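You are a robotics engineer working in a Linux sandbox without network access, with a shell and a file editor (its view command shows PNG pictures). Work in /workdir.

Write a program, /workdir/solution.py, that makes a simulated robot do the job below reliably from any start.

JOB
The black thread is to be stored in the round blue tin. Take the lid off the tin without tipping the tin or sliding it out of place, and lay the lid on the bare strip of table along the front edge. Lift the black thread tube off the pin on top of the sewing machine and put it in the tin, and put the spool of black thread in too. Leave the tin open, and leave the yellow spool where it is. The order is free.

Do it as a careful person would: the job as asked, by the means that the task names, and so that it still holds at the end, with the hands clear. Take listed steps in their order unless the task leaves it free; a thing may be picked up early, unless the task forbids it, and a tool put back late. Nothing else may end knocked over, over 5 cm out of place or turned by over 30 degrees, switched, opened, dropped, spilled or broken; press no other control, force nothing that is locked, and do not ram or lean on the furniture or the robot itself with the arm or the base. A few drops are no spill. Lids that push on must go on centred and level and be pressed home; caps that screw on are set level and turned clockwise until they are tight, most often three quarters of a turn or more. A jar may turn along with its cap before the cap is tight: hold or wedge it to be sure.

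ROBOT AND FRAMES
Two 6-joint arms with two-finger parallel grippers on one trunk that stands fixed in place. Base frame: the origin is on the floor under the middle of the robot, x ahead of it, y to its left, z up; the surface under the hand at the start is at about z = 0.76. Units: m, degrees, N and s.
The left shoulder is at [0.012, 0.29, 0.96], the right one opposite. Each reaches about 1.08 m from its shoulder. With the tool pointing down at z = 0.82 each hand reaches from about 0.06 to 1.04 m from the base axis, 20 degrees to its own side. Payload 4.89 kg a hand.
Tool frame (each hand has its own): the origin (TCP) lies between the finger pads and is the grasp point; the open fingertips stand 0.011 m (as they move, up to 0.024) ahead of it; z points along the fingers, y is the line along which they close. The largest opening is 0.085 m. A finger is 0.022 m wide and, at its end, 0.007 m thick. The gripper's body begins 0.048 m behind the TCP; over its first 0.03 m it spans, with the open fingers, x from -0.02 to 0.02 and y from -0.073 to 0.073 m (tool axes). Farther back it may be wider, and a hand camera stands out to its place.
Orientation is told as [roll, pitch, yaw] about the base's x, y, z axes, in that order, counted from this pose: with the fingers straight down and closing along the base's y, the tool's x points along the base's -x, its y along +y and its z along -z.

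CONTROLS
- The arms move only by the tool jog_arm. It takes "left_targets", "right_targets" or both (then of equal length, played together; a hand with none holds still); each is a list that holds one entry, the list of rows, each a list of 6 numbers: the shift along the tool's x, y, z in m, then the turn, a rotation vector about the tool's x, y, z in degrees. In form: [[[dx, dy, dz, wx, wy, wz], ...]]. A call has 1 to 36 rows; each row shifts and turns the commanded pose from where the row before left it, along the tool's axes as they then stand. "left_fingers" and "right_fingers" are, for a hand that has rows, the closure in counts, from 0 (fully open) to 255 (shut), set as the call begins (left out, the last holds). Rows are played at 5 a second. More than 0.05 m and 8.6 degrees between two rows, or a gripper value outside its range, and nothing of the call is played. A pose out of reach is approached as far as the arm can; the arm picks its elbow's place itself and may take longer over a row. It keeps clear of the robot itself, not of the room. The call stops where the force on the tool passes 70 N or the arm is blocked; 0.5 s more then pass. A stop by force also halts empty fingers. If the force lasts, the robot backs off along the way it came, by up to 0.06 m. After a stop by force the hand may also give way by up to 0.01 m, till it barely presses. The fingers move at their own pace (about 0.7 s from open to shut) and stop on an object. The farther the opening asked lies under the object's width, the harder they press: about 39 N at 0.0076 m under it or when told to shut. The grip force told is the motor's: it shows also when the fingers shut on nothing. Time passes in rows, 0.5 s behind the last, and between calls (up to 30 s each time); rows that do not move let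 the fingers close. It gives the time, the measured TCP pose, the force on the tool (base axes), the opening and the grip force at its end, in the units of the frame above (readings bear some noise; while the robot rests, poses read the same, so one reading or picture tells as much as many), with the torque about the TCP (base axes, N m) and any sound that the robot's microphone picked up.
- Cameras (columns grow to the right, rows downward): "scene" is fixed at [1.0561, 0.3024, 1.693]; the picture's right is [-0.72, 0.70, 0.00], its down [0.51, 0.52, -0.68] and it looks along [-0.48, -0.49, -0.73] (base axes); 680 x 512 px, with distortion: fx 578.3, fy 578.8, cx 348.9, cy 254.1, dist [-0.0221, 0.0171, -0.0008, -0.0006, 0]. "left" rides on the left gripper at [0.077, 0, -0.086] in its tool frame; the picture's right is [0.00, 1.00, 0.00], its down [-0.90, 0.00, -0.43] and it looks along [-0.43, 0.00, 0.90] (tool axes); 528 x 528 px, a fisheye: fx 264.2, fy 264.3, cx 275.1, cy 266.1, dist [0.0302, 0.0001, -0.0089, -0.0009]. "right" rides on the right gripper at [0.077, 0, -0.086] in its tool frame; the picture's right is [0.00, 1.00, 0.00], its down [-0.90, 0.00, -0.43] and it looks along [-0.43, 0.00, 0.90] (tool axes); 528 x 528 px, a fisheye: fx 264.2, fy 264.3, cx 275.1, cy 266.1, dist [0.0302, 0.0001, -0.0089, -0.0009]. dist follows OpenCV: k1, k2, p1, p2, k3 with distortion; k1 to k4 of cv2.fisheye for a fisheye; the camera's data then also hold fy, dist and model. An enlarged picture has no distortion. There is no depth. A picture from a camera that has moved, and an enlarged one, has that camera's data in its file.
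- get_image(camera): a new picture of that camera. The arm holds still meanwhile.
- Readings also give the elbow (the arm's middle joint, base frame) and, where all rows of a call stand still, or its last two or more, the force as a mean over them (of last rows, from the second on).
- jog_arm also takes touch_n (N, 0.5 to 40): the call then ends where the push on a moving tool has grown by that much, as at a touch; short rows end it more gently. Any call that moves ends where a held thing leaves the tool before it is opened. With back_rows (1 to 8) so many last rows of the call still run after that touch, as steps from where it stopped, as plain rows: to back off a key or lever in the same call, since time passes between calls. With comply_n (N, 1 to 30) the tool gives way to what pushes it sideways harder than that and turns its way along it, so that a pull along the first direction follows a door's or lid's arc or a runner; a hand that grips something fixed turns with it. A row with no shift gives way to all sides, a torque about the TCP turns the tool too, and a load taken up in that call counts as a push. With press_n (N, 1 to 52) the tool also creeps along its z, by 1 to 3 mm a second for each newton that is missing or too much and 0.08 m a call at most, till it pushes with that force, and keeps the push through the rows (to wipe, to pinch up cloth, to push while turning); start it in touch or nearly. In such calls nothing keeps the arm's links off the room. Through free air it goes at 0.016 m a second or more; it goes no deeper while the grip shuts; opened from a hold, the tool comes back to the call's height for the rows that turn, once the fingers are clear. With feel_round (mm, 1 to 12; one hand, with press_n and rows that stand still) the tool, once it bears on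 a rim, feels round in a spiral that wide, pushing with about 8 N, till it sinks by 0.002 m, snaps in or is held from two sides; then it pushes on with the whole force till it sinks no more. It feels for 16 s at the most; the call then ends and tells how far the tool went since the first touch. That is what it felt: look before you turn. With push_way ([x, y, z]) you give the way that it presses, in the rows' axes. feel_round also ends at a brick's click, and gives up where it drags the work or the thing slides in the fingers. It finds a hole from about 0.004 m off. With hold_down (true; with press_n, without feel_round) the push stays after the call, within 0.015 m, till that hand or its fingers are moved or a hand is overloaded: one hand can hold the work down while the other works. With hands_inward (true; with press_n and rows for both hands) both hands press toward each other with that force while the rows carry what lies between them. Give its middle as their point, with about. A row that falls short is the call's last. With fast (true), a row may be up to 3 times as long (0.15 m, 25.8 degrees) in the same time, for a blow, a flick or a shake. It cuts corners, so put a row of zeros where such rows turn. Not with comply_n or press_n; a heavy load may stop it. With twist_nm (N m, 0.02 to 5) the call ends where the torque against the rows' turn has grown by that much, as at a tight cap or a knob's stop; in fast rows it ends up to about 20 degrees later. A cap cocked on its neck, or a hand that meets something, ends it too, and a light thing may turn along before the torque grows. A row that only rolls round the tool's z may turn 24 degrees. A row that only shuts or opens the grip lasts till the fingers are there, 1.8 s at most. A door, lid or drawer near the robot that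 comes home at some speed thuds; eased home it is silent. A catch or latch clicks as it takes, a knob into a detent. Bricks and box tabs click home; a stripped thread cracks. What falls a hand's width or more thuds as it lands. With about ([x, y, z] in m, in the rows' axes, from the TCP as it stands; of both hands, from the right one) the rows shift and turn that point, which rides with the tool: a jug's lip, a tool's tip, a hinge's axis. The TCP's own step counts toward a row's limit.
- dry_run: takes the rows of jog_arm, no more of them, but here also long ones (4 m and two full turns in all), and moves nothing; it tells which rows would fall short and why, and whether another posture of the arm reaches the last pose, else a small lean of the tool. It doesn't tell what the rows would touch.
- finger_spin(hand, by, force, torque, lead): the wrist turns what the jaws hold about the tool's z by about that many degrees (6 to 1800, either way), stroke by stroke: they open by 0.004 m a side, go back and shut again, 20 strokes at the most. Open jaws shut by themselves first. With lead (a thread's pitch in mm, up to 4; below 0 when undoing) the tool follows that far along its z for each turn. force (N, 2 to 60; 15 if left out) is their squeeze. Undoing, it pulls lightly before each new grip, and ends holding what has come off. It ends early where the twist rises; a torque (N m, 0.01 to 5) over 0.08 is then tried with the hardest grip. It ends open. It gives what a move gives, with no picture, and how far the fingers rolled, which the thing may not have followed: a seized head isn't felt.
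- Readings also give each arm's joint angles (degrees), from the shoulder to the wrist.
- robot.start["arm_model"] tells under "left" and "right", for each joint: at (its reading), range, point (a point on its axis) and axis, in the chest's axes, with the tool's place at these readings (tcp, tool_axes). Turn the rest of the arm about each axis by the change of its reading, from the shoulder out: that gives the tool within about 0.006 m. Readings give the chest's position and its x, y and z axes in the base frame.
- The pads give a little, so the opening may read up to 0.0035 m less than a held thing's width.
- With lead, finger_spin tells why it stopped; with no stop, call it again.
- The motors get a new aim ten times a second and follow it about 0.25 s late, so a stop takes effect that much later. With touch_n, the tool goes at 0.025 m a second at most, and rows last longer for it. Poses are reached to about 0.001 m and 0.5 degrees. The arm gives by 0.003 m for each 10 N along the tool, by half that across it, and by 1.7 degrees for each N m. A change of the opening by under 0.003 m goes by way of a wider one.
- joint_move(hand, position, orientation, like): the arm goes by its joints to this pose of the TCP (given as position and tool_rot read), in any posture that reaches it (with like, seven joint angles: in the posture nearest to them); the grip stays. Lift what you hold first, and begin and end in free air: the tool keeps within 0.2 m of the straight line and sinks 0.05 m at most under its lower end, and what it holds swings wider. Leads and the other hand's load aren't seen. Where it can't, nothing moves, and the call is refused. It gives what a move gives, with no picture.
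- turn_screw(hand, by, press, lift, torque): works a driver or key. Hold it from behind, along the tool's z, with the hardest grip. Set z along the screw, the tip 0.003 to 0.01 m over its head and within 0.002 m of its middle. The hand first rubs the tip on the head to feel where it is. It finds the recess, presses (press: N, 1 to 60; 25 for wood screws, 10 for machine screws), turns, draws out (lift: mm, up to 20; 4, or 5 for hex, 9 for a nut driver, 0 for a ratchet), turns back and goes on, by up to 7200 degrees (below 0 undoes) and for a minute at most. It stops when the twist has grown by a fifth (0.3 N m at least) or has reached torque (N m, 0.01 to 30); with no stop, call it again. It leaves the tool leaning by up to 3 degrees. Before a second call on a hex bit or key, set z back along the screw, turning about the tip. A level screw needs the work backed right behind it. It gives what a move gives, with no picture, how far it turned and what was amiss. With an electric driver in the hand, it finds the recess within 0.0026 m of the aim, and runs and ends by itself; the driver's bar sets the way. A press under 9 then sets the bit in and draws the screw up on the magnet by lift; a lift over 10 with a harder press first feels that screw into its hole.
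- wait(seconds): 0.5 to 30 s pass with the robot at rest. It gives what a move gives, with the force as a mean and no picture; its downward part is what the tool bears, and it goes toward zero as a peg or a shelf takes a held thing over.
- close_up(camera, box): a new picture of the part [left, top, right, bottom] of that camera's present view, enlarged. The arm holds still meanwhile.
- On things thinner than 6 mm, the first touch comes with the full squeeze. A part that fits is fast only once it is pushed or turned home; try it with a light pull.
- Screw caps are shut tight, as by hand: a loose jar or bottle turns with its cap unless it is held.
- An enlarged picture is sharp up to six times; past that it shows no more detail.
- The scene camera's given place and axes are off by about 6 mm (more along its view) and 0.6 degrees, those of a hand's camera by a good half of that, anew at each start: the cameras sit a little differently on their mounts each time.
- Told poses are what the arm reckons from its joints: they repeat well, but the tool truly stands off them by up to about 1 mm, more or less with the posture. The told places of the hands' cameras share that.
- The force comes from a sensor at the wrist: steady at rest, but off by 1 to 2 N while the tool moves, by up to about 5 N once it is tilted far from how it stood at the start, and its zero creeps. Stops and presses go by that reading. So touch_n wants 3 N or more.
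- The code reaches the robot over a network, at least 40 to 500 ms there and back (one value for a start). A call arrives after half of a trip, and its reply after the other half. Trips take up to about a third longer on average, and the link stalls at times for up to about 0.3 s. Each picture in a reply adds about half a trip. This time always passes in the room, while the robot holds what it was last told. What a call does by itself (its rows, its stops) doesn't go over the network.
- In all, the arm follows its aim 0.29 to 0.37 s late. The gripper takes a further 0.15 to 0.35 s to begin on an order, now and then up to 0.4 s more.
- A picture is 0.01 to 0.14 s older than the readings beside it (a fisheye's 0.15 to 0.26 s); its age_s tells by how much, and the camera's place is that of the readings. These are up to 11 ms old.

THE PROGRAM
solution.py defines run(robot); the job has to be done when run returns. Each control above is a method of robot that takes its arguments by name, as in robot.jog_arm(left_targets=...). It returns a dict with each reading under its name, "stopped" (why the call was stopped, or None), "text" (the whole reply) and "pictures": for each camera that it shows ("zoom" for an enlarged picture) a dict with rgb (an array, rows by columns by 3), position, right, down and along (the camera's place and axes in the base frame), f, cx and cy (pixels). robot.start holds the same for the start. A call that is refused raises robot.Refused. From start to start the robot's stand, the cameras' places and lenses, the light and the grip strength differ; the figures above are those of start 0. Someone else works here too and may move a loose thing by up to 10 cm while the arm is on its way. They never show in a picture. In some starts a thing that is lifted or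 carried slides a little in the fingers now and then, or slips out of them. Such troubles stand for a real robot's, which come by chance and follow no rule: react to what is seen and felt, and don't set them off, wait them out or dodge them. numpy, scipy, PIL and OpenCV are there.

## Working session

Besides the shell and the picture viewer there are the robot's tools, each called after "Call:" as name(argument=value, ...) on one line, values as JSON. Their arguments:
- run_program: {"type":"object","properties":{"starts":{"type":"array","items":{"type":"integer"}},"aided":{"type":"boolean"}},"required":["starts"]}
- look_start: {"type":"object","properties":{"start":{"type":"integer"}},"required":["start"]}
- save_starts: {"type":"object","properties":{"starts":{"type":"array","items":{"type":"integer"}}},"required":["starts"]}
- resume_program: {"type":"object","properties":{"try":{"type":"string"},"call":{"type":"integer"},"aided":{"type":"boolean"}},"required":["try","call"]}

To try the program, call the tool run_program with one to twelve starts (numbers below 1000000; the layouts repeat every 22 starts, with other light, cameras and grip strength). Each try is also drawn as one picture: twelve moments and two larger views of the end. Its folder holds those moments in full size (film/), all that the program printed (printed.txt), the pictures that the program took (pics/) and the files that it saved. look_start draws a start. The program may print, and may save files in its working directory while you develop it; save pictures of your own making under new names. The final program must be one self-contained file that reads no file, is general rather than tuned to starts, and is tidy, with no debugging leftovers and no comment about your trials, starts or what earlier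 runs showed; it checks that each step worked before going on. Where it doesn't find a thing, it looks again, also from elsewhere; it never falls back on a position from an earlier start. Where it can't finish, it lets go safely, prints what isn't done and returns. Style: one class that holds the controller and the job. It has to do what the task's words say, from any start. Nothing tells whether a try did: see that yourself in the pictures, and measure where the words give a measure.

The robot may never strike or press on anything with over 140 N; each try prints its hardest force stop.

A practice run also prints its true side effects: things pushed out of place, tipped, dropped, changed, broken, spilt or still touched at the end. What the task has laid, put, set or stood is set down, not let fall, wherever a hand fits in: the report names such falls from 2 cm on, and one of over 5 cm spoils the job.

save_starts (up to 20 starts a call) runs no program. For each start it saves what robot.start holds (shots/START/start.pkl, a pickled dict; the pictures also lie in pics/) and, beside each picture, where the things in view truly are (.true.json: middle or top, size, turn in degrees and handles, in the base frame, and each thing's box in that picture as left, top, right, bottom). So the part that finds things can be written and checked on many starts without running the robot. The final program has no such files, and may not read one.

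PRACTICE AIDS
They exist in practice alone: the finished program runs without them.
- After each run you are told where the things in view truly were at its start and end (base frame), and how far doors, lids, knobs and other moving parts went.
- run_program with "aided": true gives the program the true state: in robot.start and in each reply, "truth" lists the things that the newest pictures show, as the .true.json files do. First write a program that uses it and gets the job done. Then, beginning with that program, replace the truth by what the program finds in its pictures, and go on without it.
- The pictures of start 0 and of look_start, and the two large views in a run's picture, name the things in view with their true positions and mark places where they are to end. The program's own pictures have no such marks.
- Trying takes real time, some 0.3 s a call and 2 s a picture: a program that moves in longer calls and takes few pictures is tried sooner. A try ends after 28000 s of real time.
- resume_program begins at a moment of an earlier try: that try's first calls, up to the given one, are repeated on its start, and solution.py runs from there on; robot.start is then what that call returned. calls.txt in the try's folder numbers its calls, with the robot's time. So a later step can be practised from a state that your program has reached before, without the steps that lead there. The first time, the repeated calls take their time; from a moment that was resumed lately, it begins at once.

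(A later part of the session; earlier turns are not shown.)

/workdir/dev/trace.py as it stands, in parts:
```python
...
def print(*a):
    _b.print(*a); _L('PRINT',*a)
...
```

Call:
run_program(starts=[400,401,402,403,404,405,406,407,408,409,410,411])

```text
start 400: the program ran to its end; ended at 434 s after 233 calls; force stops 0; side effects: none; picture: runs/017_start400/film.png
truly, at the start (base frame, m): trimmings tin middle [0.455, -0.14, 0.802], turned -90.0 degrees; thread tube middle [0.889, -0.118, 0.965], turned -90.0 degrees; thread spool middle [0.475, 0.11, 0.781], turned -90.0 degrees; lid middle [0.455, -0.14, 0.848], turned -90.0 degrees
truly, at the end (base frame, m): trimmings tin middle [0.455, -0.143, 0.802], turned -90.0 degrees; thread tube middle [0.455, -0.175, 0.77], turned 179.0 degrees; thread spool middle [0.454, -0.105, 0.778], turned 0.0 degrees; lid middle [0.448, -0.413, 0.777], turned -90.0 degrees; pink cloth scrap middle [0.642, -0.358, 0.761], its own corners [[0.588, -0.426, 0.76], [0.689, -0.432, 0.765], [0.697, -0.293, 0.761], [0.597, -0.285, 0.761]], 100% lying open; stitch length lever middle [0.845, -0.254, 0.878], slid to 0.008 (shut 0.0, open 0.045)
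truly, parts that move: stitch length lever slides from 0 (shut) to 45 (open) mm: 8 at the start, 8 to 8 on the way, 8 at the end; hand wheel turns from 0 (shut) to 360 (open) degrees: 0 at the start, 0 to 0 on the way, 0 at the end; foot pressure knob turns from 0 (shut) to 300 (open) degrees: 0 at the start, 0 to 0 on the way, 0 at the end; thread take-up lever slides from -8 (shut) to 20 (open) mm: -0.2 at the start, -0.2 to -0.2 on the way, -0.2 at the end; motor pedal turns from 0 (shut) to 12 (open) degrees: -0 at the start, -0 to -0 on the way, -0 at the end; winder spindle turns from 0 (shut) to 360 (open) degrees: 0 at the start, 0 to 0 on the way, 0 at the end; bobbin winder latch slides from 0 (shut) to 8 (open) mm: 0 at the start, 0 to 0 on the way, 0 at the end; thread tension dial turns from 0 (shut) to 240 (open) degrees: 120 at the start, 120 to 120 on the way, 120 at the end
Trouble: the black spool slipped out of the fingers.
Trouble: the black spool slipped out of the fingers.
Done: the lid is set down on the front strip.
Done: the thread tube is set down in the tin.
Done: the black spool is set down in the tin.

start 401: the program ran to its end; ended at 209 s after 105 calls; force stops 0; side effects: none; picture: runs/017_start401/film.png
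truly, at the start (base frame, m): trimmings tin middle [0.505, -0.14, 0.802], turned -90.0 degrees; thread tube middle [0.939, -0.118, 0.965], turned -90.0 degrees; thread spool middle [0.525, 0.11, 0.781], turned -90.0 degrees; lid middle [0.505, -0.14, 0.848], turned -90.0 degrees
truly, at the end (base frame, m): trimmings tin middle [0.505, -0.14, 0.802], turned -90.0 degrees; thread tube middle [0.508, -0.173, 0.77], turned -180.0 degrees; thread spool middle [0.505, -0.105, 0.785], turned 0.0 degrees; lid middle [0.502, -0.407, 0.777], turned -90.0 degrees; pink cloth scrap middle [0.692, -0.358, 0.761], its own corners [[0.638, -0.426, 0.76], [0.739, -0.432, 0.765], [0.747, -0.293, 0.761], [0.647, -0.285, 0.761]], 100% lying open; stitch length lever middle [0.895, -0.254, 0.878], slid to 0.008 (shut 0.0, open 0.045)
truly, parts that move: stitch length lever slides from 0 (shut) to 45 (open) mm: 8 at the start, 8 to 8 on the way, 8 at the end; hand wheel turns from 0 (shut) to 360 (open) degrees: 0 at the start, 0 to 0 on the way, 0 at the end; motor pedal turns from 0 (shut) to 12 (open) degrees: -0 at the start, -0 to -0 on the way, -0 at the end; winder spindle turns from 0 (shut) to 360 (open) degrees: 0 at the start, 0 to 0 on the way, 0 at the end; bobbin winder latch slides from 0 (shut) to 8 (open) mm: 0 at the start, 0 to 0 on the way, 0 at the end; winder tyre turns from 0 (shut) to 360 (open) degrees: 0 at the start, 0 to 0 on the way, 0 at the end; thread take-up lever slides from -8 (shut) to 20 (open) mm: -0.2 at the start, -0.2 to -0.2 on the way, -0.2 at the end; foot pressure knob turns from 0 (shut) to 300 (open) degrees: 0 at the start, 0 to 0 on the way, 0 at the end
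Done: the lid is set down on the front strip.
Done: the thread tube is set down in the tin.
Done: the black spool is set down in the tin.

start 402: the program ran to its end; ended at 240 s after 116 calls; force stops 0; side effects: spool black was dropped, not set down; thread spool was let fall 14 cm into its place; picture: runs/017_start402/film.png
truly, at the start (base frame, m): trimmings tin middle [0.555, -0.14, 0.802], turned -90.0 degrees; thread tube middle [0.989, -0.118, 0.965], turned -90.0 degrees; thread spool middle [0.575, 0.11, 0.781], turned -90.0 degrees; lid middle [0.555, -0.14, 0.848], turned -90.0 degrees; thread spool middle [0.535, 0.23, 0.781], turned -90.0 degrees
truly, at the end (base frame, m): trimmings tin middle [0.555, -0.14, 0.802], turned -90.0 degrees; thread tube middle [0.557, -0.173, 0.77], turned -179.0 degrees; thread spool middle [0.545, -0.082, 0.778], turned -132.0 degrees; lid middle [0.556, -0.404, 0.777], turned -90.0 degrees; pink cloth scrap middle [0.742, -0.358, 0.761], its own corners [[0.688, -0.425, 0.76], [0.79, -0.432, 0.765], [0.797, -0.292, 0.761], [0.697, -0.285, 0.761]], 100% lying open; stitch length lever middle [0.945, -0.253, 0.878], slid to 0.008 (shut 0.0, open 0.045)
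truly, parts that move: stitch length lever slides from 0 (shut) to 45 (open) mm: 8 at the start, 8 to 8 on the way, 8 at the end; motor pedal turns from 0 (shut) to 12 (open) degrees: -0 at the start, -0 to -0 on the way, -0 at the end; thread take-up lever slides from -8 (shut) to 20 (open) mm: -0.2 at the start, -0.2 to -0.2 on the way, -0.2 at the end; foot pressure knob turns from 0 (shut) to 300 (open) degrees: 0 at the start, 0 to 0 on the way, 0 at the end; thread tension dial turns from 0 (shut) to 240 (open) degrees: 120 at the start, 120 to 120 on the way, 120 at the end; needle bar slides from -2 (shut) to 32 (open) mm: -0.2 at the start, -0.2 to -0.2 on the way, -0.2 at the end; hand wheel turns from 0 (shut) to 360 (open) degrees: 0 at the start, 0 to 0 on the way, 0 at the end; bobbin winder latch slides from 0 (shut) to 8 (open) mm: 0 at the start, 0 to 0 on the way, 0 at the end
Trouble: the black spool slipped out of the fingers.
Done: the lid is set down on the front strip.
Done: the thread tube is set down in the tin.
Not as asked: the black spool is in the tin, but it fell there.

start 403: the program ran to its end; ended at 278 s after 133 calls; force stops 0; side effects: none; picture: runs/017_start403/film.png
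truly, at the start (base frame, m): trimmings tin middle [0.455, -0.14, 0.802], turned -90.0 degrees; thread tube middle [0.889, -0.118, 0.965], turned -90.0 degrees; thread spool middle [0.475, 0.11, 0.781], turned -90.0 degrees; lid middle [0.455, -0.14, 0.848], turned -90.0 degrees
truly, at the end (base frame, m): trimmings tin middle [0.455, -0.139, 0.802], turned -90.0 degrees; thread tube middle [0.457, -0.171, 0.77], turned 180.0 degrees; thread spool middle [0.457, -0.102, 0.785], turned -6.0 degrees; lid middle [0.455, -0.407, 0.777], turned -90.0 degrees; pink cloth scrap middle [0.642, -0.358, 0.761], its own corners [[0.588, -0.425, 0.76], [0.69, -0.432, 0.765], [0.697, -0.292, 0.761], [0.597, -0.285, 0.761]], 100% lying open; stitch length lever middle [0.845, -0.253, 0.878], slid to 0.008 (shut 0.0, open 0.045)
truly, parts that move: stitch length lever slides from 0 (shut) to 45 (open) mm: 8 at the start, 8 to 8 on the way, 8 at the end; hand wheel turns from 0 (shut) to 360 (open) degrees: 0 at the start, 0 to 0 on the way, 0 at the end; motor pedal turns from 0 (shut) to 12 (open) degrees: -0 at the start, -0 to -0 on the way, -0 at the end; winder spindle turns from 0 (shut) to 360 (open) degrees: 0 at the start, 0 to 0 on the way, 0 at the end; bobbin winder latch slides from 0 (shut) to 8 (open) mm: 0 at the start, 0 to 0 on the way, 0 at the end; winder tyre turns from 0 (shut) to 360 (open) degrees: 0 at the start, 0 to 0 on the way, 0 at the end; thread take-up lever slides from -8 (shut) to 20 (open) mm: -0.2 at the start, -0.2 to -0.2 on the way, -0.2 at the end; foot pressure knob turns from 0 (shut) to 300 (open) degrees: 0 at the start, 0 to 0 on the way, 0 at the end
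Trouble: the black spool slipped out of the fingers.
Done: the lid is set down on the front strip.
Done: the thread tube is set down in the tin.
Done: the black spool is set down in the tin.

start 404: the program ran to its end; ended at 200 s after 105 calls; force stops 0; side effects: none; picture: runs/017_start404/film.png
truly, at the start (base frame, m): trimmings tin middle [0.505, -0.14, 0.802], turned -90.0 degrees; thread tube middle [0.939, -0.118, 0.965], turned -90.0 degrees; thread spool middle [0.525, 0.11, 0.781], turned -90.0 degrees; lid middle [0.505, -0.14, 0.848], turned -90.0 degrees; thread spool middle [0.485, 0.23, 0.781], turned -90.0 degrees
truly, at the end (base frame, m): trimmings tin middle [0.505, -0.139, 0.802], turned -90.0 degrees; thread tube middle [0.508, -0.172, 0.77], turned 180.0 degrees; thread spool middle [0.506, -0.106, 0.785], turned 0.0 degrees; lid middle [0.502, -0.411, 0.777], turned -90.0 degrees; pink cloth scrap middle [0.692, -0.358, 0.761], its own corners [[0.638, -0.425, 0.76], [0.74, -0.432, 0.765], [0.747, -0.292, 0.761], [0.647, -0.285, 0.761]], 100% lying open; stitch length lever middle [0.895, -0.253, 0.878], slid to 0.008 (shut 0.0, open 0.045)
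truly, parts that move: motor pedal turns from 0 (shut) to 12 (open) degrees: -0 at the start, -0 to -0 on the way, -0 at the end; stitch length lever slides from 0 (shut) to 45 (open) mm: 8 at the start, 8 to 8 on the way, 8 at the end; hand wheel turns from 0 (shut) to 360 (open) degrees: 0 at the start, 0 to 0 on the way, 0 at the end; winder spindle turns from 0 (shut) to 360 (open) degrees: 0 at the start, 0 to 0 on the way, 0 at the end; thread take-up lever slides from -8 (shut) to 20 (open) mm: -0.2 at the start, -0.2 to -0.2 on the way, -0.2 at the end; foot pressure knob turns from 0 (shut) to 300 (open) degrees: 0 at the start, 0 to 0 on the way, 0 at the end; thread tension dial turns from 0 (shut) to 240 (open) degrees: 120 at the start, 120 to 120 on the way, 120 at the end; needle bar slides from -2 (shut) to 32 (open) mm: -0.2 at the start, -0.2 to -0.2 on the way, -0.2 at the end
Done: the lid is set down on the front strip.
Done: the thread tube is set down in the tin.
Done: the black spool is set down in the tin.

start 405: the program ran to its end; ended at 209 s after 101 calls; force stops 0; side effects: none; picture: runs/017_start405/film.png
truly, at the start (base frame, m): trimmings tin middle [0.555, -0.14, 0.802], turned -90.0 degrees; thread tube middle [0.989, -0.118, 0.965], turned -90.0 degrees; thread spool middle [0.575, 0.11, 0.781], turned -90.0 degrees; lid middle [0.555, -0.14, 0.848], turned -90.0 degrees
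truly, at the end (base frame, m): trimmings tin middle [0.555, -0.14, 0.802], turned -90.0 degrees; thread tube middle [0.557, -0.173, 0.77], turned 180.0 degrees; thread spool middle [0.555, -0.104, 0.785], turned 0.0 degrees; lid middle [0.554, -0.405, 0.777], turned -90.0 degrees; pink cloth scrap middle [0.742, -0.358, 0.761], its own corners [[0.688, -0.426, 0.76], [0.789, -0.432, 0.765], [0.797, -0.293, 0.761], [0.697, -0.285, 0.761]], 100% lying open; stitch length lever middle [0.945, -0.254, 0.878], slid to 0.008 (shut 0.0, open 0.045)
truly, parts that move: stitch length lever slides from 0 (shut) to 45 (open) mm: 8 at the start, 8 to 8 on the way, 8 at the end; motor pedal turns from 0 (shut) to 12 (open) degrees: -0 at the start, -0 to -0 on the way, -0 at the end; hand wheel turns from 0 (shut) to 360 (open) degrees: 0 at the start, 0 to 0 on the way, 0 at the end; thread take-up lever slides from -8 (shut) to 20 (open) mm: -0.2 at the start, -0.2 to -0.2 on the way, -0.2 at the end; foot pressure knob turns from 0 (shut) to 300 (open) degrees: 0 at the start, 0 to 0 on the way, 0 at the end; thread tension dial turns from 0 (shut) to 240 (open) degrees: 120 at the start, 120 to 120 on the way, 120 at the end; needle bar slides from -2 (shut) to 32 (open) mm: -0.2 at the start, -0.2 to -0.2 on the way, -0.2 at the end; bobbin winder latch slides from 0 (shut) to 8 (open) mm: 0 at the start, 0 to 0 on the way, 0 at the end
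Done: the lid is set down on the front strip.
Done: the thread tube is set down in the tin.
Done: the black spool is set down in the tin.

start 406: the program ran to its end; ended at 200 s after 107 calls; force stops 0; side effects: none; picture: runs/017_start406/film.png
truly, at the start (base frame, m): trimmings tin middle [0.455, -0.14, 0.802], turned -90.0 degrees; thread tube middle [0.889, -0.118, 0.965], turned -90.0 degrees; thread spool middle [0.475, 0.11, 0.781], turned -90.0 degrees; lid middle [0.455, -0.14, 0.848], turned -90.0 degrees
truly, at the end (base frame, m): trimmings tin middle [0.455, -0.14, 0.802], turned -90.0 degrees; thread tube middle [0.456, -0.172, 0.77], turned 180.0 degrees; thread spool middle [0.456, -0.102, 0.785], turned 10.0 degrees; lid middle [0.457, -0.408, 0.777], turned -88.0 degrees; pink cloth scrap middle [0.642, -0.358, 0.761], its own corners [[0.588, -0.426, 0.76], [0.689, -0.432, 0.765], [0.697, -0.293, 0.761], [0.597, -0.285, 0.761]], 100% lying open; stitch length lever middle [0.845, -0.254, 0.878], slid to 0.008 (shut 0.0, open 0.045)
truly, parts that move: stitch length lever slides from 0 (shut) to 45 (open) mm: 8 at the start, 8 to 8 on the way, 8 at the end; hand wheel turns from 0 (shut) to 360 (open) degrees: 0 at the start, 0 to 0 on the way, 0 at the end; winder spindle turns from 0 (shut) to 360 (open) degrees: 0 at the start, 0 to 0 on the way, 0 at the end; bobbin winder latch slides from 0 (shut) to 8 (open) mm: 0 at the start, 0 to 0 on the way, 0 at the end; motor pedal turns from 0 (shut) to 12 (open) degrees: -0 at the start, -0 to -0 on the way, -0 at the end; winder tyre turns from 0 (shut) to 360 (open) degrees: 0 at the start, 0 to 0 on the way, 0 at the end; foot pressure knob turns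 from 0 (shut) to 300 (open) degrees: 0 at the start, 0 to 0 on the way, 0 at the end; thread take-up lever slides from -8 (shut) to 20 (open) mm: -0.2 at the start, -0.2 to -0.2 on the way, -0.2 at the end
Done: the lid is set down on the front strip.
Done: the thread tube is set down in the tin.
Done: the black spool is set down in the tin.

start 407: the program ran to its end; ended at 200 s after 103 calls; force stops 0; side effects: none; picture: runs/017_start407/film.png
truly, at the start (base frame, m): trimmings tin middle [0.505, -0.14, 0.802], turned -90.0 degrees; thread tube middle [0.939, -0.118, 0.965], turned -90.0 degrees; thread spool middle [0.525, 0.11, 0.781], turned -90.0 degrees; lid middle [0.505, -0.14, 0.848], turned -90.0 degrees
truly, at the end (base frame, m): trimmings tin middle [0.505, -0.139, 0.802], turned -90.0 degrees; thread tube middle [0.502, -0.174, 0.77], turned 180.0 degrees; thread spool middle [0.506, -0.104, 0.785], turned 0.0 degrees; lid middle [0.503, -0.401, 0.777], turned -90.0 degrees; pink cloth scrap middle [0.692, -0.358, 0.761], its own corners [[0.638, -0.426, 0.76], [0.739, -0.432, 0.765], [0.747, -0.293, 0.761], [0.647, -0.285, 0.761]], 100% lying open; stitch length lever middle [0.895, -0.254, 0.878], slid to 0.008 (shut 0.0, open 0.045)
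truly, parts that move: stitch length lever slides from 0 (shut) to 45 (open) mm: 8 at the start, 8 to 8 on the way, 8 at the end; hand wheel turns from 0 (shut) to 360 (open) degrees: 0 at the start, 0 to 0 on the way, 0 at the end; motor pedal turns from 0 (shut) to 12 (open) degrees: -0 at the start, -0 to -0 on the way, -0 at the end; winder spindle turns from 0 (shut) to 360 (open) degrees: 0 at the start, 0 to 0 on the way, 0 at the end; bobbin winder latch slides from 0 (shut) to 8 (open) mm: 0 at the start, 0 to 0 on the way, 0 at the end; winder tyre turns from 0 (shut) to 360 (open) degrees: 0 at the start, 0 to 0 on the way, 0 at the end; foot pressure knob turns from 0 (shut) to 300 (open) degrees: 0 at the start, 0 to 0 on the way, 0 at the end; thread tension dial turns from 0 (shut) to 240 (open) degrees: 120 at the start, 120 to 120 on the way, 120 at the end
Done: the lid is set down on the front strip.
Done: the thread tube is set down in the tin.
Done: the black spool is set down in the tin.

start 408: the program ran to its end; ended at 200 s after 103 calls; force stops 0; side effects: none; picture: runs/017_start408/film.png
truly, at the start (base frame, m): trimmings tin middle [0.555, -0.14, 0.802], turned -90.0 degrees; thread tube middle [0.989, -0.118, 0.965], turned -90.0 degrees; thread spool middle [0.575, 0.11, 0.781], turned -90.0 degrees; lid middle [0.555, -0.14, 0.848], turned -90.0 degrees; thread spool middle [0.535, 0.23, 0.781], turned -90.0 degrees
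truly, at the end (base frame, m): trimmings tin middle [0.555, -0.139, 0.802], turned -90.0 degrees; thread tube middle [0.559, -0.171, 0.77], turned 180.0 degrees; thread spool middle [0.555, -0.104, 0.785], turned 0.0 degrees; lid middle [0.555, -0.408, 0.777], turned -90.0 degrees; pink cloth scrap middle [0.742, -0.358, 0.761], its own corners [[0.688, -0.426, 0.76], [0.789, -0.432, 0.765], [0.797, -0.293, 0.761], [0.697, -0.285, 0.761]], 100% lying open; stitch length lever middle [0.945, -0.254, 0.878], slid to 0.008 (shut 0.0, open 0.045)
truly, parts that move: thread take-up lever slides from -8 (shut) to 20 (open) mm: -0.2 at the start, -0.2 to -0.2 on the way, -0.2 at the end; foot pressure knob turns from 0 (shut) to 300 (open) degrees: 0 at the start, 0 to 0 on the way, 0 at the end; thread tension dial turns from 0 (shut) to 240 (open) degrees: 120 at the start, 120 to 120 on the way, 120 at the end; stitch length lever slides from 0 (shut) to 45 (open) mm: 8 at the start, 8 to 8 on the way, 8 at the end; needle bar slides from -2 (shut) to 32 (open) mm: -0.2 at the start, -0.2 to -0.2 on the way, -0.2 at the end; hand wheel turns from 0 (shut) to 360 (open) degrees: 0 at the start, 0 to 0 on the way, 0 at the end; bobbin winder latch slides from 0 (shut) to 8 (open) mm: 0 at the start, 0 to 0 on the way, 0 at the end; winder spindle turns from 0 (shut) to 360 (open) degrees: 0 at the start, 0 to 0 on the way, 0 at the end
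Done: the lid is set down on the front strip.
Done: the thread tube is set down in the tin.
Done: the black spool is set down in the tin.

start 409: the program ran to its end; ended at 252 s after 105 calls; force stops 0; side effects: none; picture: runs/017_start409/film.png
truly, at the start (base frame, m): trimmings tin middle [0.455, -0.14, 0.802], turned -90.0 degrees; thread tube middle [0.889, -0.118, 0.965], turned -90.0 degrees; thread spool middle [0.475, 0.11, 0.781], turned -90.0 degrees; lid middle [0.455, -0.14, 0.848], turned -90.0 degrees
truly, at the end (base frame, m): trimmings tin middle [0.455, -0.139, 0.802], turned -90.0 degrees; thread tube middle [0.452, -0.172, 0.77], turned 180.0 degrees; thread spool middle [0.454, -0.104, 0.785], turned 0.0 degrees; lid middle [0.454, -0.408, 0.777], turned -90.0 degrees; pink cloth scrap middle [0.642, -0.358, 0.761], its own corners [[0.588, -0.425, 0.76], [0.69, -0.432, 0.765], [0.697, -0.292, 0.761], [0.597, -0.285, 0.761]], 100% lying open; stitch length lever middle [0.845, -0.253, 0.878], slid to 0.008 (shut 0.0, open 0.045)
truly, parts that move: stitch length lever slides from 0 (shut) to 45 (open) mm: 8 at the start, 8 to 8 on the way, 8 at the end; hand wheel turns from 0 (shut) to 360 (open) degrees: 0 at the start, 0 to 0 on the way, 0 at the end; motor pedal turns from 0 (shut) to 12 (open) degrees: -0 at the start, -0 to -0 on the way, -0 at the end; winder spindle turns from 0 (shut) to 360 (open) degrees: 0 at the start, 0 to 0 on the way, 0 at the end; bobbin winder latch slides from 0 (shut) to 8 (open) mm: 0 at the start, 0 to 0 on the way, 0 at the end; winder tyre turns from 0 (shut) to 360 (open) degrees: 0 at the start, 0 to 0 on the way, 0 at the end; thread take-up lever slides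 from -8 (shut) to 20 (open) mm: -0.2 at the start, -0.2 to -0.2 on the way, -0.2 at the end; foot pressure knob turns from 0 (shut) to 300 (open) degrees: 0 at the start, 0 to 0 on the way, 0 at the end
Done: the lid is set down on the front strip.
Done: the thread tube is set down in the tin.
Done: the black spool is set down in the tin.

start 410: the program ran to its end; ended at 275 s after 132 calls; force stops 0; side effects: none; picture: runs/017_start410/film.png
truly, at the start (base frame, m): trimmings tin middle [0.505, -0.14, 0.802], turned -90.0 degrees; thread tube middle [0.939, -0.118, 0.965], turned -90.0 degrees; thread spool middle [0.525, 0.11, 0.781], turned -90.0 degrees; lid middle [0.505, -0.14, 0.848], turned -90.0 degrees
truly, at the end (base frame, m): trimmings tin middle [0.507, -0.139, 0.802], turned -89.0 degrees; thread tube middle [0.51, -0.17, 0.77], turned -180.0 degrees; thread spool middle [0.585, -0.137, 0.785], turned -80.0 degrees; pink cloth scrap middle [0.692, -0.358, 0.761], its own corners [[0.638, -0.426, 0.76], [0.739, -0.432, 0.765], [0.747, -0.293, 0.761], [0.647, -0.285, 0.761]], 100% lying open; lid middle [0.505, -0.407, 0.777], turned -91.0 degrees; stitch length lever middle [0.895, -0.254, 0.878], slid to 0.008 (shut 0.0, open 0.045); hand wheel middle [0.938, -0.327, 0.91], turned to 0.0 degrees (shut 0.0, open 360.0); foot pressure knob middle [0.949, -0.038, 0.967], turned to 0.0 degrees (shut 0.0, open 300.0); winder spindle middle [0.987, -0.259, 0.942], turned to 0.0 degrees (shut 0.0, open 360.0); blue denim patch middle [0.687, -0.495, 0.762], its own corners [[0.64, -0.553, 0.761], [0.724, -0.553, 0.763], [0.732, -0.438, 0.761], [0.649, -0.439, 0.762]], 100% lying open; bobbin winder latch middle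 [0.987, -0.251, 0.938], slid to 0.0 (shut 0.0, open 0.008); thread tension dial middle [0.938, -0.02, 0.904], turned to 120.0 degrees (shut 0.0, open 240.0); needle threader middle [0.888, -0.311, 0.765], turned 97.0 degrees; motor pedal middle [0.814, -0.48, 0.796], turned to -0.0 degrees (shut 0.0, open 12.0); needle threader middle [0.886, -0.332, 0.761], turned -90.0 degrees; needle bar middle [0.936, -0.036, 0.847], slid to -0.0002 (shut -0.002, open 0.032)
truly, parts that move: stitch length lever slides from 0 (shut) to 45 (open) mm: 8 at the start, 8 to 8 on the way, 8 at the end; foot pressure knob turns from 0 (shut) to 300 (open) degrees: 0 at the start, 0 to 0 on the way, 0 at the end; thread tension dial turns from 0 (shut) to 240 (open) degrees: 120 at the start, 120 to 120 on the way, 120 at the end; needle bar slides from -2 (shut) to 32 (open) mm: -0.2 at the start, -0.2 to -0.2 on the way, -0.2 at the end; thread take-up lever slides from -8 (shut) to 20 (open) mm: -0.2 at the start, -0.2 to -0.2 on the way, -0.2 at the end; hand wheel turns from 0 (shut) to 360 (open) degrees: 0 at the start, 0 to 0 on the way, 0 at the end; bobbin winder latch slides from 0 (shut) to 8 (open) mm: 0 at the start, 0 to 0 on the way, 0 at the end; winder spindle turns from 0 (shut) to 360 (open) degrees: 0 at the start, 0 to 0 on the way, 0 at the end
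Trouble: the black spool can't be got into the tin.
Done: the lid is set down on the front strip.
Done: the thread tube is set down in the tin.
Done: the black spool is set down in the tin.

start 411: the program ran to its end; ended at 191 s after 101 calls; force stops 0; side effects: none; picture: runs/017_start411/film.png
truly, at the start (base frame, m): trimmings tin middle [0.555, -0.14, 0.802], turned -90.0 degrees; thread tube middle [0.989, -0.118, 0.965], turned -90.0 degrees; thread spool middle [0.575, 0.11, 0.781], turned -90.0 degrees; lid middle [0.555, -0.14, 0.848], turned -90.0 degrees; thread spool middle [0.535, 0.23, 0.781], turned -90.0 degrees
truly, at the end (base frame, m): trimmings tin middle [0.555, -0.14, 0.802], turned -90.0 degrees; thread tube middle [0.553, -0.172, 0.77], turned 180.0 degrees; thread spool middle [0.556, -0.105, 0.785], turned 0.0 degrees; lid middle [0.552, -0.406, 0.777], turned -90.0 degrees; pink cloth scrap middle [0.742, -0.358, 0.761], its own corners [[0.688, -0.426, 0.76], [0.789, -0.432, 0.765], [0.797, -0.293, 0.761], [0.697, -0.285, 0.761]], 100% lying open; stitch length lever middle [0.945, -0.254, 0.878], slid to 0.008 (shut 0.0, open 0.045)
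truly, parts that move: stitch length lever slides from 0 (shut) to 45 (open) mm: 8 at the start, 8 to 8 on the way, 8 at the end; motor pedal turns from 0 (shut) to 12 (open) degrees: -0 at the start, -0 to -0 on the way, -0 at the end; hand wheel turns from 0 (shut) to 360 (open) degrees: 0 at the start, 0 to 0 on the way, 0 at the end; winder spindle turns from 0 (shut) to 360 (open) degrees: 0 at the start, 0 to 0 on the way, 0 at the end; thread take-up lever slides from -8 (shut) to 20 (open) mm: -0.2 at the start, -0.2 to -0.2 on the way, -0.2 at the end; foot pressure knob turns from 0 (shut) to 300 (open) degrees: 0 at the start, 0 to 0 on the way, 0 at the end; thread tension dial turns from 0 (shut) to 240 (open) degrees: 120 at the start, 120 to 120 on the way, 120 at the end; needle bar slides from -2 (shut) to 32 (open) mm: -0.2 at the start, -0.2 to -0.2 on the way, -0.2 at the end
Done: the lid is set down on the front strip.
Done: the thread tube is set down in the tin.
Done: the black spool is set down in the tin.
```

View /workdir/runs/017_start410/film.png

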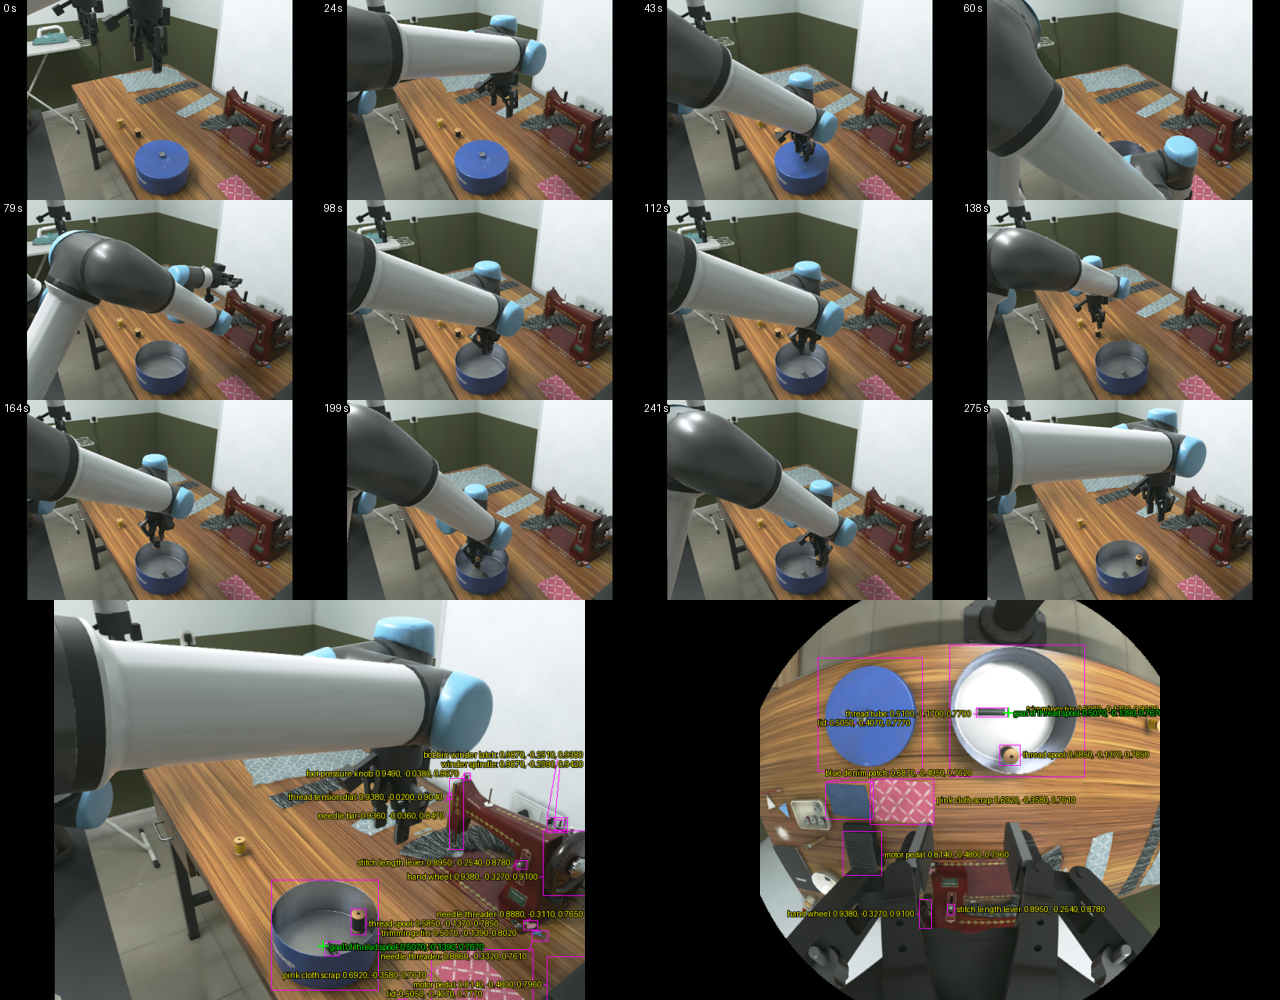

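```bash
cd /workdir && ls runs/017_start410 runs/017_start410/pics | head -80; cut -c1-200 runs/017_start410/calls.txt | sed -n '60,135p'
```

```text
runs/017_start410:
calls.txt
film
film.png
pics
printed.txt
solution.py

runs/017_start410/pics:
000_left.json
000_left.png
000_right.json
000_right.png
000_scene.json
000_scene.png
004_right.json
004_right.png
006_right.json
006_right.png
009_right.json
009_right.png
011_right.json
011_right.png
014_right.json
014_right.png
016_right.json
016_right.png
018_right.json
018_right.png
021_right.json
021_right.png
026_right.json
026_right.png
045_right.json
045_right.png
048_right.json
048_right.png
050_right.json
050_right.png
053_right.json
053_right.png
055_right.json
055_right.png
058_right.json
058_right.png
069_right.json
069_right.png
077_right.json
077_right.png
080_right.json
080_right.png
082_right.json
082_right.png
084_right.json
084_right.png
091_right.json
091_right.png
100_right.json
100_right.png
106_right.json
106_right.png
109_right.json
109_right.png
115_right.json
115_right.png
117_right.json
117_right.png
123_right.json
123_right.png
126_right.json
126_right.png
132_right.json
132_right.png
140_right.json
140_right.png
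142_right.json
142_right.png
144_right.json
144_right.png
147_right.json
60 116.5 s get_image
61 118.8 s jog_arm
62 118.8 s get_image
63 121.1 s jog_arm
64 121.2 s get_image
65 122.4 s jog_arm
66 122.4 s get_image
67 124.2 s jog_arm
68 127.8 s jog_arm
69 133.5 s jog_arm
70 137.8 s jog_arm
71 137.8 s get_image
72 139.0 s jog_arm
73 140.1 s jog_arm
74 143.8 s jog_arm
75 145.6 s jog_arm
76 148.7 s jog_arm
77 153.4 s jog_arm
78 153.5 s get_image
79 159.8 s jog_arm
80 160.9 s jog_arm
81 163.6 s jog_arm
82 168.3 s jog_arm
83 168.4 s get_image
84 173.2 s jog_arm
85 173.3 s get_image
86 179.7 s jog_arm
87 180.8 s jog_arm
88 183.5 s jog_arm
89 188.2 s jog_arm
90 188.3 s get_image
91 193.1 s jog_arm
92 193.2 s get_image
93 199.4 s jog_arm
94 200.5 s jog_arm
95 203.2 s jog_arm
96 208.0 s jog_arm
97 208.0 s get_image
98 212.8 s jog_arm
99 212.9 s get_image
100 219.0 s jog_arm
101 220.1 s jog_arm
102 222.6 s jog_arm
103 227.5 s jog_arm
104 227.5 s get_image
105 229.2 s jog_arm
106 237.1 s jog_arm
107 241.3 s jog_arm
108 242.8 s jog_arm
109 245.3 s jog_arm
110 247.2 s jog_arm
111 247.3 s get_image
112 249.5 s jog_arm
113 249.6 s get_image
114 251.6 s jog_arm
115 251.7 s get_image
116 254.9 s jog_arm
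117 254.9 s get_image
118 256.8 s jog_arm
119 256.8 s get_image
120 259.2 s jog_arm
121 259.3 s get_image
122 263.2 s jog_arm
123 263.3 s get_image
124 265.5 s jog_arm
125 265.6 s get_image
126 267.9 s jog_arm
127 267.9 s get_image
128 270.1 s jog_arm
129 270.2 s get_image
130 272.2 s jog_arm
131 272.3 s get_image
132 275.3 s jog_arm
```

```bash
cd /workdir && cat dev/trace.py; cat dev/brief.py; python - <<'E'
from PIL import Image
import glob
fs=sorted(glob.glob('runs/017_start410/pics/*_right.png'))
print([f.split('/')[-1][:3] for f in fs])
sel=[f for f in fs if f.split('/')[-1][:3] in ('100','106','109','115','117','123')]
im=Image.new('RGB',(528*3,528*2))
for i,f in enumerate(sel): im.paste(Image.open(f),((i%3)*528,(i//3)*528))
im.save('/tmp/m410.png')
E
```

```text
# ======== dev tracing (not part of the final program) ========
import builtins as _b, time as _time
_log=open('log.txt','w')
def _L(*a): _b.print(*a,file=_log,flush=True)
def _fmt(x):
    if isinstance(x,np.ndarray): return np.round(x,4).tolist() if x.size<=6 else f'<{x.shape}>'
    if isinstance(x,(tuple,list)): return [_fmt(i) for i in x][:4]
    if isinstance(x,dict): return x.get('name','<dict>')
    if isinstance(x,(float,np.floating)): return round(float(x),4)
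    return x
_scores=[]
_mr=match_reel
def match_reel(*a):
    r=_mr(*a); _scores.append((round(r[0],2),np.round(r[1],3).tolist(),int(r[2][2]))); return r
def _wrapf(name):
    f=globals()[name]
    def g(*a,**k):
        _scores.clear(); t=_time.process_time(); r=f(*a,**k)
        extra=''
        if _scores:
            sc=sorted(_scores,reverse=True); other=[s for s in sc if apart(s[1],sc[0][1])>.02][:1]
            extra=f'best {sc[0]} other {other}'
        _L('     ',name,[_fmt(x) for x in a if isinstance(x,dict) and 'name' in x],'->',_fmt(r),extra,f'{_time.process_time()-t:.1f}s'); return r
    globals()[name]=g
for _n in 'spot_lid spot_tin fit_rim fit_mount spot_yellow spot_resting spot_on_pin choose_grip'.split(): _wrapf(_n)
def _wrapm(name):
    f=getattr(ThreadStower,name)
    def g(self,*a,**k):
        _L(f'== {name}',[_fmt(x) for x in a]); r=f(self,*a,**k); _L(f'== {name} ->',_fmt(r)); return r
    setattr(ThreadStower,name,g)
for _n in 'calibrate find_lid find_tin find_on_pin find_on_table choose_lid_place lay_lid lid_is_laid take_from_pin take_from_table set_in_tin is_stored let_go weigh'.split(): _wrapm(_n)
def print(*a):
    _b.print(*a); _L('PRINT',*a)
class _Robot:
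    def __init__(s,r): s.r=r; s.start=r.start; s.Refused=r.Refused; s.n=0; s.hook=None
    def __getattr__(s,name):
        def call(**k):
            if s.hook: s.hook(s,name,k)
            rep=getattr(s.r,name)(**k); s.n+=1; s.last=rep
            if name=='get_image':
                tr=[(t['name'][-5:],t['centre'],t['tilt']) for t in rep.get('truth',[]) if t['name'] in ('lid','trimmings tin','thread tube','thread spool')]
                _L(f'  #{s.n} pic',tr)
            else:
                heard=rep['text'].split('heard')[1][:20].strip() if 'heard' in rep['text'] else ''
                _L(f"  #{s.n} t={rep.get('t')} {name[:4]} {rep['right_position']} {rep['right_tool_rot']} F={rep['right_contact_force']} o={rep['right_opening']}",'touch' if 'touch_n' in k else '',heard,('STOP '+rep['stopped'][:110]) if rep['stopped'] else '')
            return rep
        return call
def run(robot):
    r=_Robot(robot); job=ThreadStower(r)
    if 'inject' in globals(): inject(r,job)
    job.run()
import sys,re,glob
for d in sorted(glob.glob(f'runs/{sys.argv[1]}_*')):
    try: L=open(d+'/log.txt').read().replace('np.float64','')
    except Exception: continue
    sc=re.findall(r"spot_(resting|on_pin) \[(?:'\w+ (\w+)')?\] -> (None|\[).*?(?:best \(\(([\d.]+)|\d\.\ds)",L)
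    print(d[5:],' '.join((b or 'pin')[:3]+(':' if c!='None' else '!')+s[1:] for a,b,c,s in sc),'| pin',re.findall(r'find_on_pin -> (.*)',L)[:1],'| w',re.findall(r'weigh -> (.*)',L)[:2],'| rimNone',len(re.findall(r'fit_rim.*-> None',L)),'| touch',[m for m in re.findall(r'jog_ \[.*?, .*?, (.*?)\].*STOP',L)])
    for l in L.split('\n'):
        if 'Trouble' in l or 'Not done' in l or 'thud' in l: print('    ',l[:200])
['000', '004', '006', '009', '011', '014', '016', '018', '021', '026', '045', '048', '050', '053', '055', '058', '069', '077', '080', '082', '084', '091', '100', '106', '109', '115', '117', '123', '126', '132', '140', '142', '144', '147', '149', '151', '153', '155', '157', '160', '162']
```

View /tmp/m410.png

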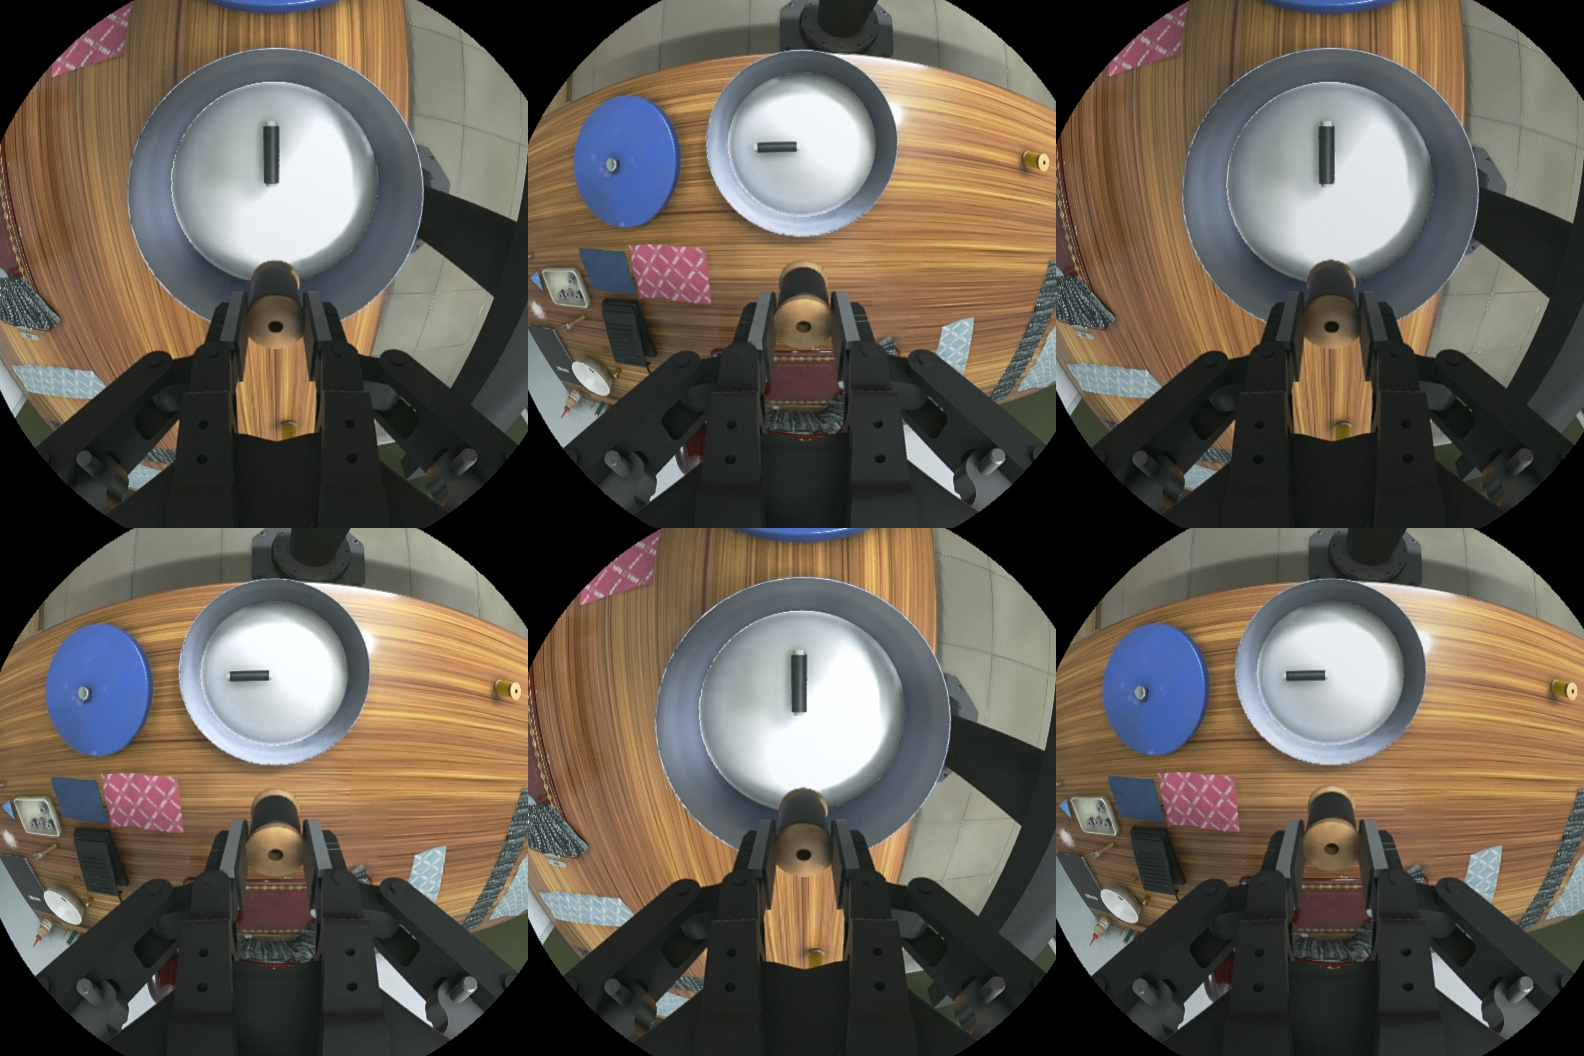

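```bash
cd /workdir && cp dev/main.py dev/main_v17.py && cat dev/main.py dev/trace.py > solution.py
```

```text
(no output)
```

Call:
run_program(starts=[400,402,403,410])

```text
start 400: the program ran to its end; ended at 264 s after 136 calls; force stops 0; side effects: none; picture: runs/018_start400/film.png
truly, at the start (base frame, m): trimmings tin middle [0.455, -0.14, 0.802], turned -90.0 degrees; thread tube middle [0.889, -0.118, 0.965], turned -90.0 degrees; thread spool middle [0.475, 0.11, 0.781], turned -90.0 degrees; lid middle [0.455, -0.14, 0.848], turned -90.0 degrees
truly, at the end (base frame, m): trimmings tin middle [0.455, -0.14, 0.802], turned -90.0 degrees; thread tube middle [0.453, -0.173, 0.77], turned -179.0 degrees; thread spool middle [0.454, -0.102, 0.785], turned 52.0 degrees; lid middle [0.455, -0.412, 0.777], turned -90.0 degrees; pink cloth scrap middle [0.642, -0.358, 0.761], its own corners [[0.588, -0.426, 0.76], [0.689, -0.432, 0.765], [0.697, -0.293, 0.761], [0.597, -0.285, 0.761]], 100% lying open; stitch length lever middle [0.845, -0.254, 0.878], slid to 0.008 (shut 0.0, open 0.045)
truly, parts that move: stitch length lever slides from 0 (shut) to 45 (open) mm: 8 at the start, 8 to 8 on the way, 8 at the end; hand wheel turns from 0 (shut) to 360 (open) degrees: 0 at the start, 0 to 0 on the way, 0 at the end; foot pressure knob turns from 0 (shut) to 300 (open) degrees: 0 at the start, 0 to 0 on the way, 0 at the end; thread take-up lever slides from -8 (shut) to 20 (open) mm: -0.2 at the start, -0.2 to -0.2 on the way, -0.2 at the end; motor pedal turns from 0 (shut) to 12 (open) degrees: -0 at the start, -0 to -0 on the way, -0 at the end; winder spindle turns from 0 (shut) to 360 (open) degrees: 0 at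 the start, 0 to 0 on the way, 0 at the end; bobbin winder latch slides from 0 (shut) to 8 (open) mm: 0 at the start, 0 to 0 on the way, 0 at the end; thread tension dial turns from 0 (shut) to 240 (open) degrees: 120 at the start, 120 to 120 on the way, 120 at the end
Trouble: the black spool slipped out of the fingers.
Done: the lid is set down on the front strip.
Done: the thread tube is set down in the tin.
Done: the black spool is set down in the tin.

start 402: the program ran to its end; ended at 272 s after 137 calls; force stops 0; side effects: none; picture: runs/018_start402/film.png
truly, at the start (base frame, m): trimmings tin middle [0.555, -0.14, 0.802], turned -90.0 degrees; thread tube middle [0.989, -0.118, 0.965], turned -90.0 degrees; thread spool middle [0.575, 0.11, 0.781], turned -90.0 degrees; lid middle [0.555, -0.14, 0.848], turned -90.0 degrees; thread spool middle [0.535, 0.23, 0.781], turned -90.0 degrees
truly, at the end (base frame, m): trimmings tin middle [0.555, -0.14, 0.802], turned -90.0 degrees; thread tube middle [0.557, -0.175, 0.77], turned 180.0 degrees; thread spool middle [0.557, -0.107, 0.785], turned 7.0 degrees; lid middle [0.555, -0.405, 0.777], turned -90.0 degrees; pink cloth scrap middle [0.742, -0.358, 0.761], its own corners [[0.688, -0.425, 0.76], [0.79, -0.432, 0.765], [0.797, -0.292, 0.761], [0.697, -0.285, 0.761]], 100% lying open; stitch length lever middle [0.945, -0.253, 0.878], slid to 0.008 (shut 0.0, open 0.045)
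truly, parts that move: stitch length lever slides from 0 (shut) to 45 (open) mm: 8 at the start, 8 to 8 on the way, 8 at the end; motor pedal turns from 0 (shut) to 12 (open) degrees: -0 at the start, -0 to -0 on the way, -0 at the end; thread take-up lever slides from -8 (shut) to 20 (open) mm: -0.2 at the start, -0.2 to -0.2 on the way, -0.2 at the end; foot pressure knob turns from 0 (shut) to 300 (open) degrees: 0 at the start, 0 to 0 on the way, 0 at the end; thread tension dial turns from 0 (shut) to 240 (open) degrees: 120 at the start, 120 to 120 on the way, 120 at the end; needle bar slides from -2 (shut) to 32 (open) mm: -0.2 at the start, -0.2 to -0.2 on the way, -0.2 at the end; hand wheel turns from 0 (shut) to 360 (open) degrees: 0 at the start, 0 to 0 on the way, 0 at the end; bobbin winder latch slides from 0 (shut) to 8 (open) mm: 0 at the start, 0 to 0 on the way, 0 at the end
Trouble: the thread tube slipped out of the fingers.
Done: the lid is set down on the front strip.
Done: the thread tube is set down in the tin.
Done: the black spool is set down in the tin.

start 403: the program ran to its end; ended at 224 s after 105 calls; force stops 0; side effects: none; picture: runs/018_start403/film.png
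truly, at the start (base frame, m): trimmings tin middle [0.455, -0.14, 0.802], turned -90.0 degrees; thread tube middle [0.889, -0.118, 0.965], turned -90.0 degrees; thread spool middle [0.475, 0.11, 0.781], turned -90.0 degrees; lid middle [0.455, -0.14, 0.848], turned -90.0 degrees
truly, at the end (base frame, m): trimmings tin middle [0.455, -0.139, 0.802], turned -90.0 degrees; thread tube middle [0.456, -0.172, 0.77], turned -180.0 degrees; thread spool middle [0.456, -0.103, 0.785], turned 9.0 degrees; lid middle [0.455, -0.408, 0.777], turned -90.0 degrees; pink cloth scrap middle [0.642, -0.358, 0.761], its own corners [[0.588, -0.425, 0.76], [0.69, -0.432, 0.765], [0.697, -0.292, 0.761], [0.597, -0.285, 0.761]], 100% lying open; stitch length lever middle [0.845, -0.253, 0.878], slid to 0.008 (shut 0.0, open 0.045)
truly, parts that move: stitch length lever slides from 0 (shut) to 45 (open) mm: 8 at the start, 8 to 8 on the way, 8 at the end; hand wheel turns from 0 (shut) to 360 (open) degrees: 0 at the start, 0 to 0 on the way, 0 at the end; motor pedal turns from 0 (shut) to 12 (open) degrees: -0 at the start, -0 to -0 on the way, -0 at the end; winder spindle turns from 0 (shut) to 360 (open) degrees: 0 at the start, 0 to 0 on the way, 0 at the end; bobbin winder latch slides from 0 (shut) to 8 (open) mm: 0 at the start, 0 to 0 on the way, 0 at the end; winder tyre turns from 0 (shut) to 360 (open) degrees: 0 at the start, 0 to 0 on the way, 0 at the end; thread take-up lever slides from -8 (shut) to 20 (open) mm: -0.2 at the start, -0.2 to -0.2 on the way, -0.2 at the end; foot pressure knob turns from 0 (shut) to 300 (open) degrees: 0 at the start, 0 to 0 on the way, 0 at the end
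Done: the lid is set down on the front strip.
Done: the thread tube is set down in the tin.
Done: the black spool is set down in the tin.

start 410: the program ran to its end; ended at 338 s after 183 calls; force stops 0; side effects: none; picture: runs/018_start410/film.png
truly, at the start (base frame, m): trimmings tin middle [0.505, -0.14, 0.802], turned -90.0 degrees; thread tube middle [0.939, -0.118, 0.965], turned -90.0 degrees; thread spool middle [0.525, 0.11, 0.781], turned -90.0 degrees; lid middle [0.505, -0.14, 0.848], turned -90.0 degrees
truly, at the end (base frame, m): trimmings tin middle [0.505, -0.143, 0.802], turned -90.0 degrees; thread tube middle [0.506, -0.175, 0.77], turned -180.0 degrees; thread spool middle [0.505, -0.103, 0.778], turned 180.0 degrees; lid middle [0.501, -0.41, 0.777], turned -90.0 degrees; pink cloth scrap middle [0.692, -0.358, 0.761], its own corners [[0.638, -0.426, 0.76], [0.739, -0.432, 0.765], [0.747, -0.293, 0.761], [0.647, -0.285, 0.761]], 100% lying open; stitch length lever middle [0.895, -0.254, 0.878], slid to 0.008 (shut 0.0, open 0.045)
truly, parts that move: stitch length lever slides from 0 (shut) to 45 (open) mm: 8 at the start, 8 to 8 on the way, 8 at the end; foot pressure knob turns from 0 (shut) to 300 (open) degrees: 0 at the start, 0 to 0 on the way, 0 at the end; thread tension dial turns from 0 (shut) to 240 (open) degrees: 120 at the start, 120 to 120 on the way, 120 at the end; needle bar slides from -2 (shut) to 32 (open) mm: -0.2 at the start, -0.2 to -0.2 on the way, -0.2 at the end; thread take-up lever slides from -8 (shut) to 20 (open) mm: -0.2 at the start, -0.2 to -0.2 on the way, -0.2 at the end; hand wheel turns from 0 (shut) to 360 (open) degrees: 0 at the start, 0 to 0 on the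 way, 0 at the end; bobbin winder latch slides from 0 (shut) to 8 (open) mm: 0 at the start, 0 to 0 on the way, 0 at the end; winder spindle turns from 0 (shut) to 360 (open) degrees: 0 at the start, 0 to 0 on the way, 0 at the end
Trouble: the black spool slipped out of the fingers.
Done: the lid is set down on the front strip.
Done: the thread tube is set down in the tin.
Done: the black spool is set down in the tin.
```

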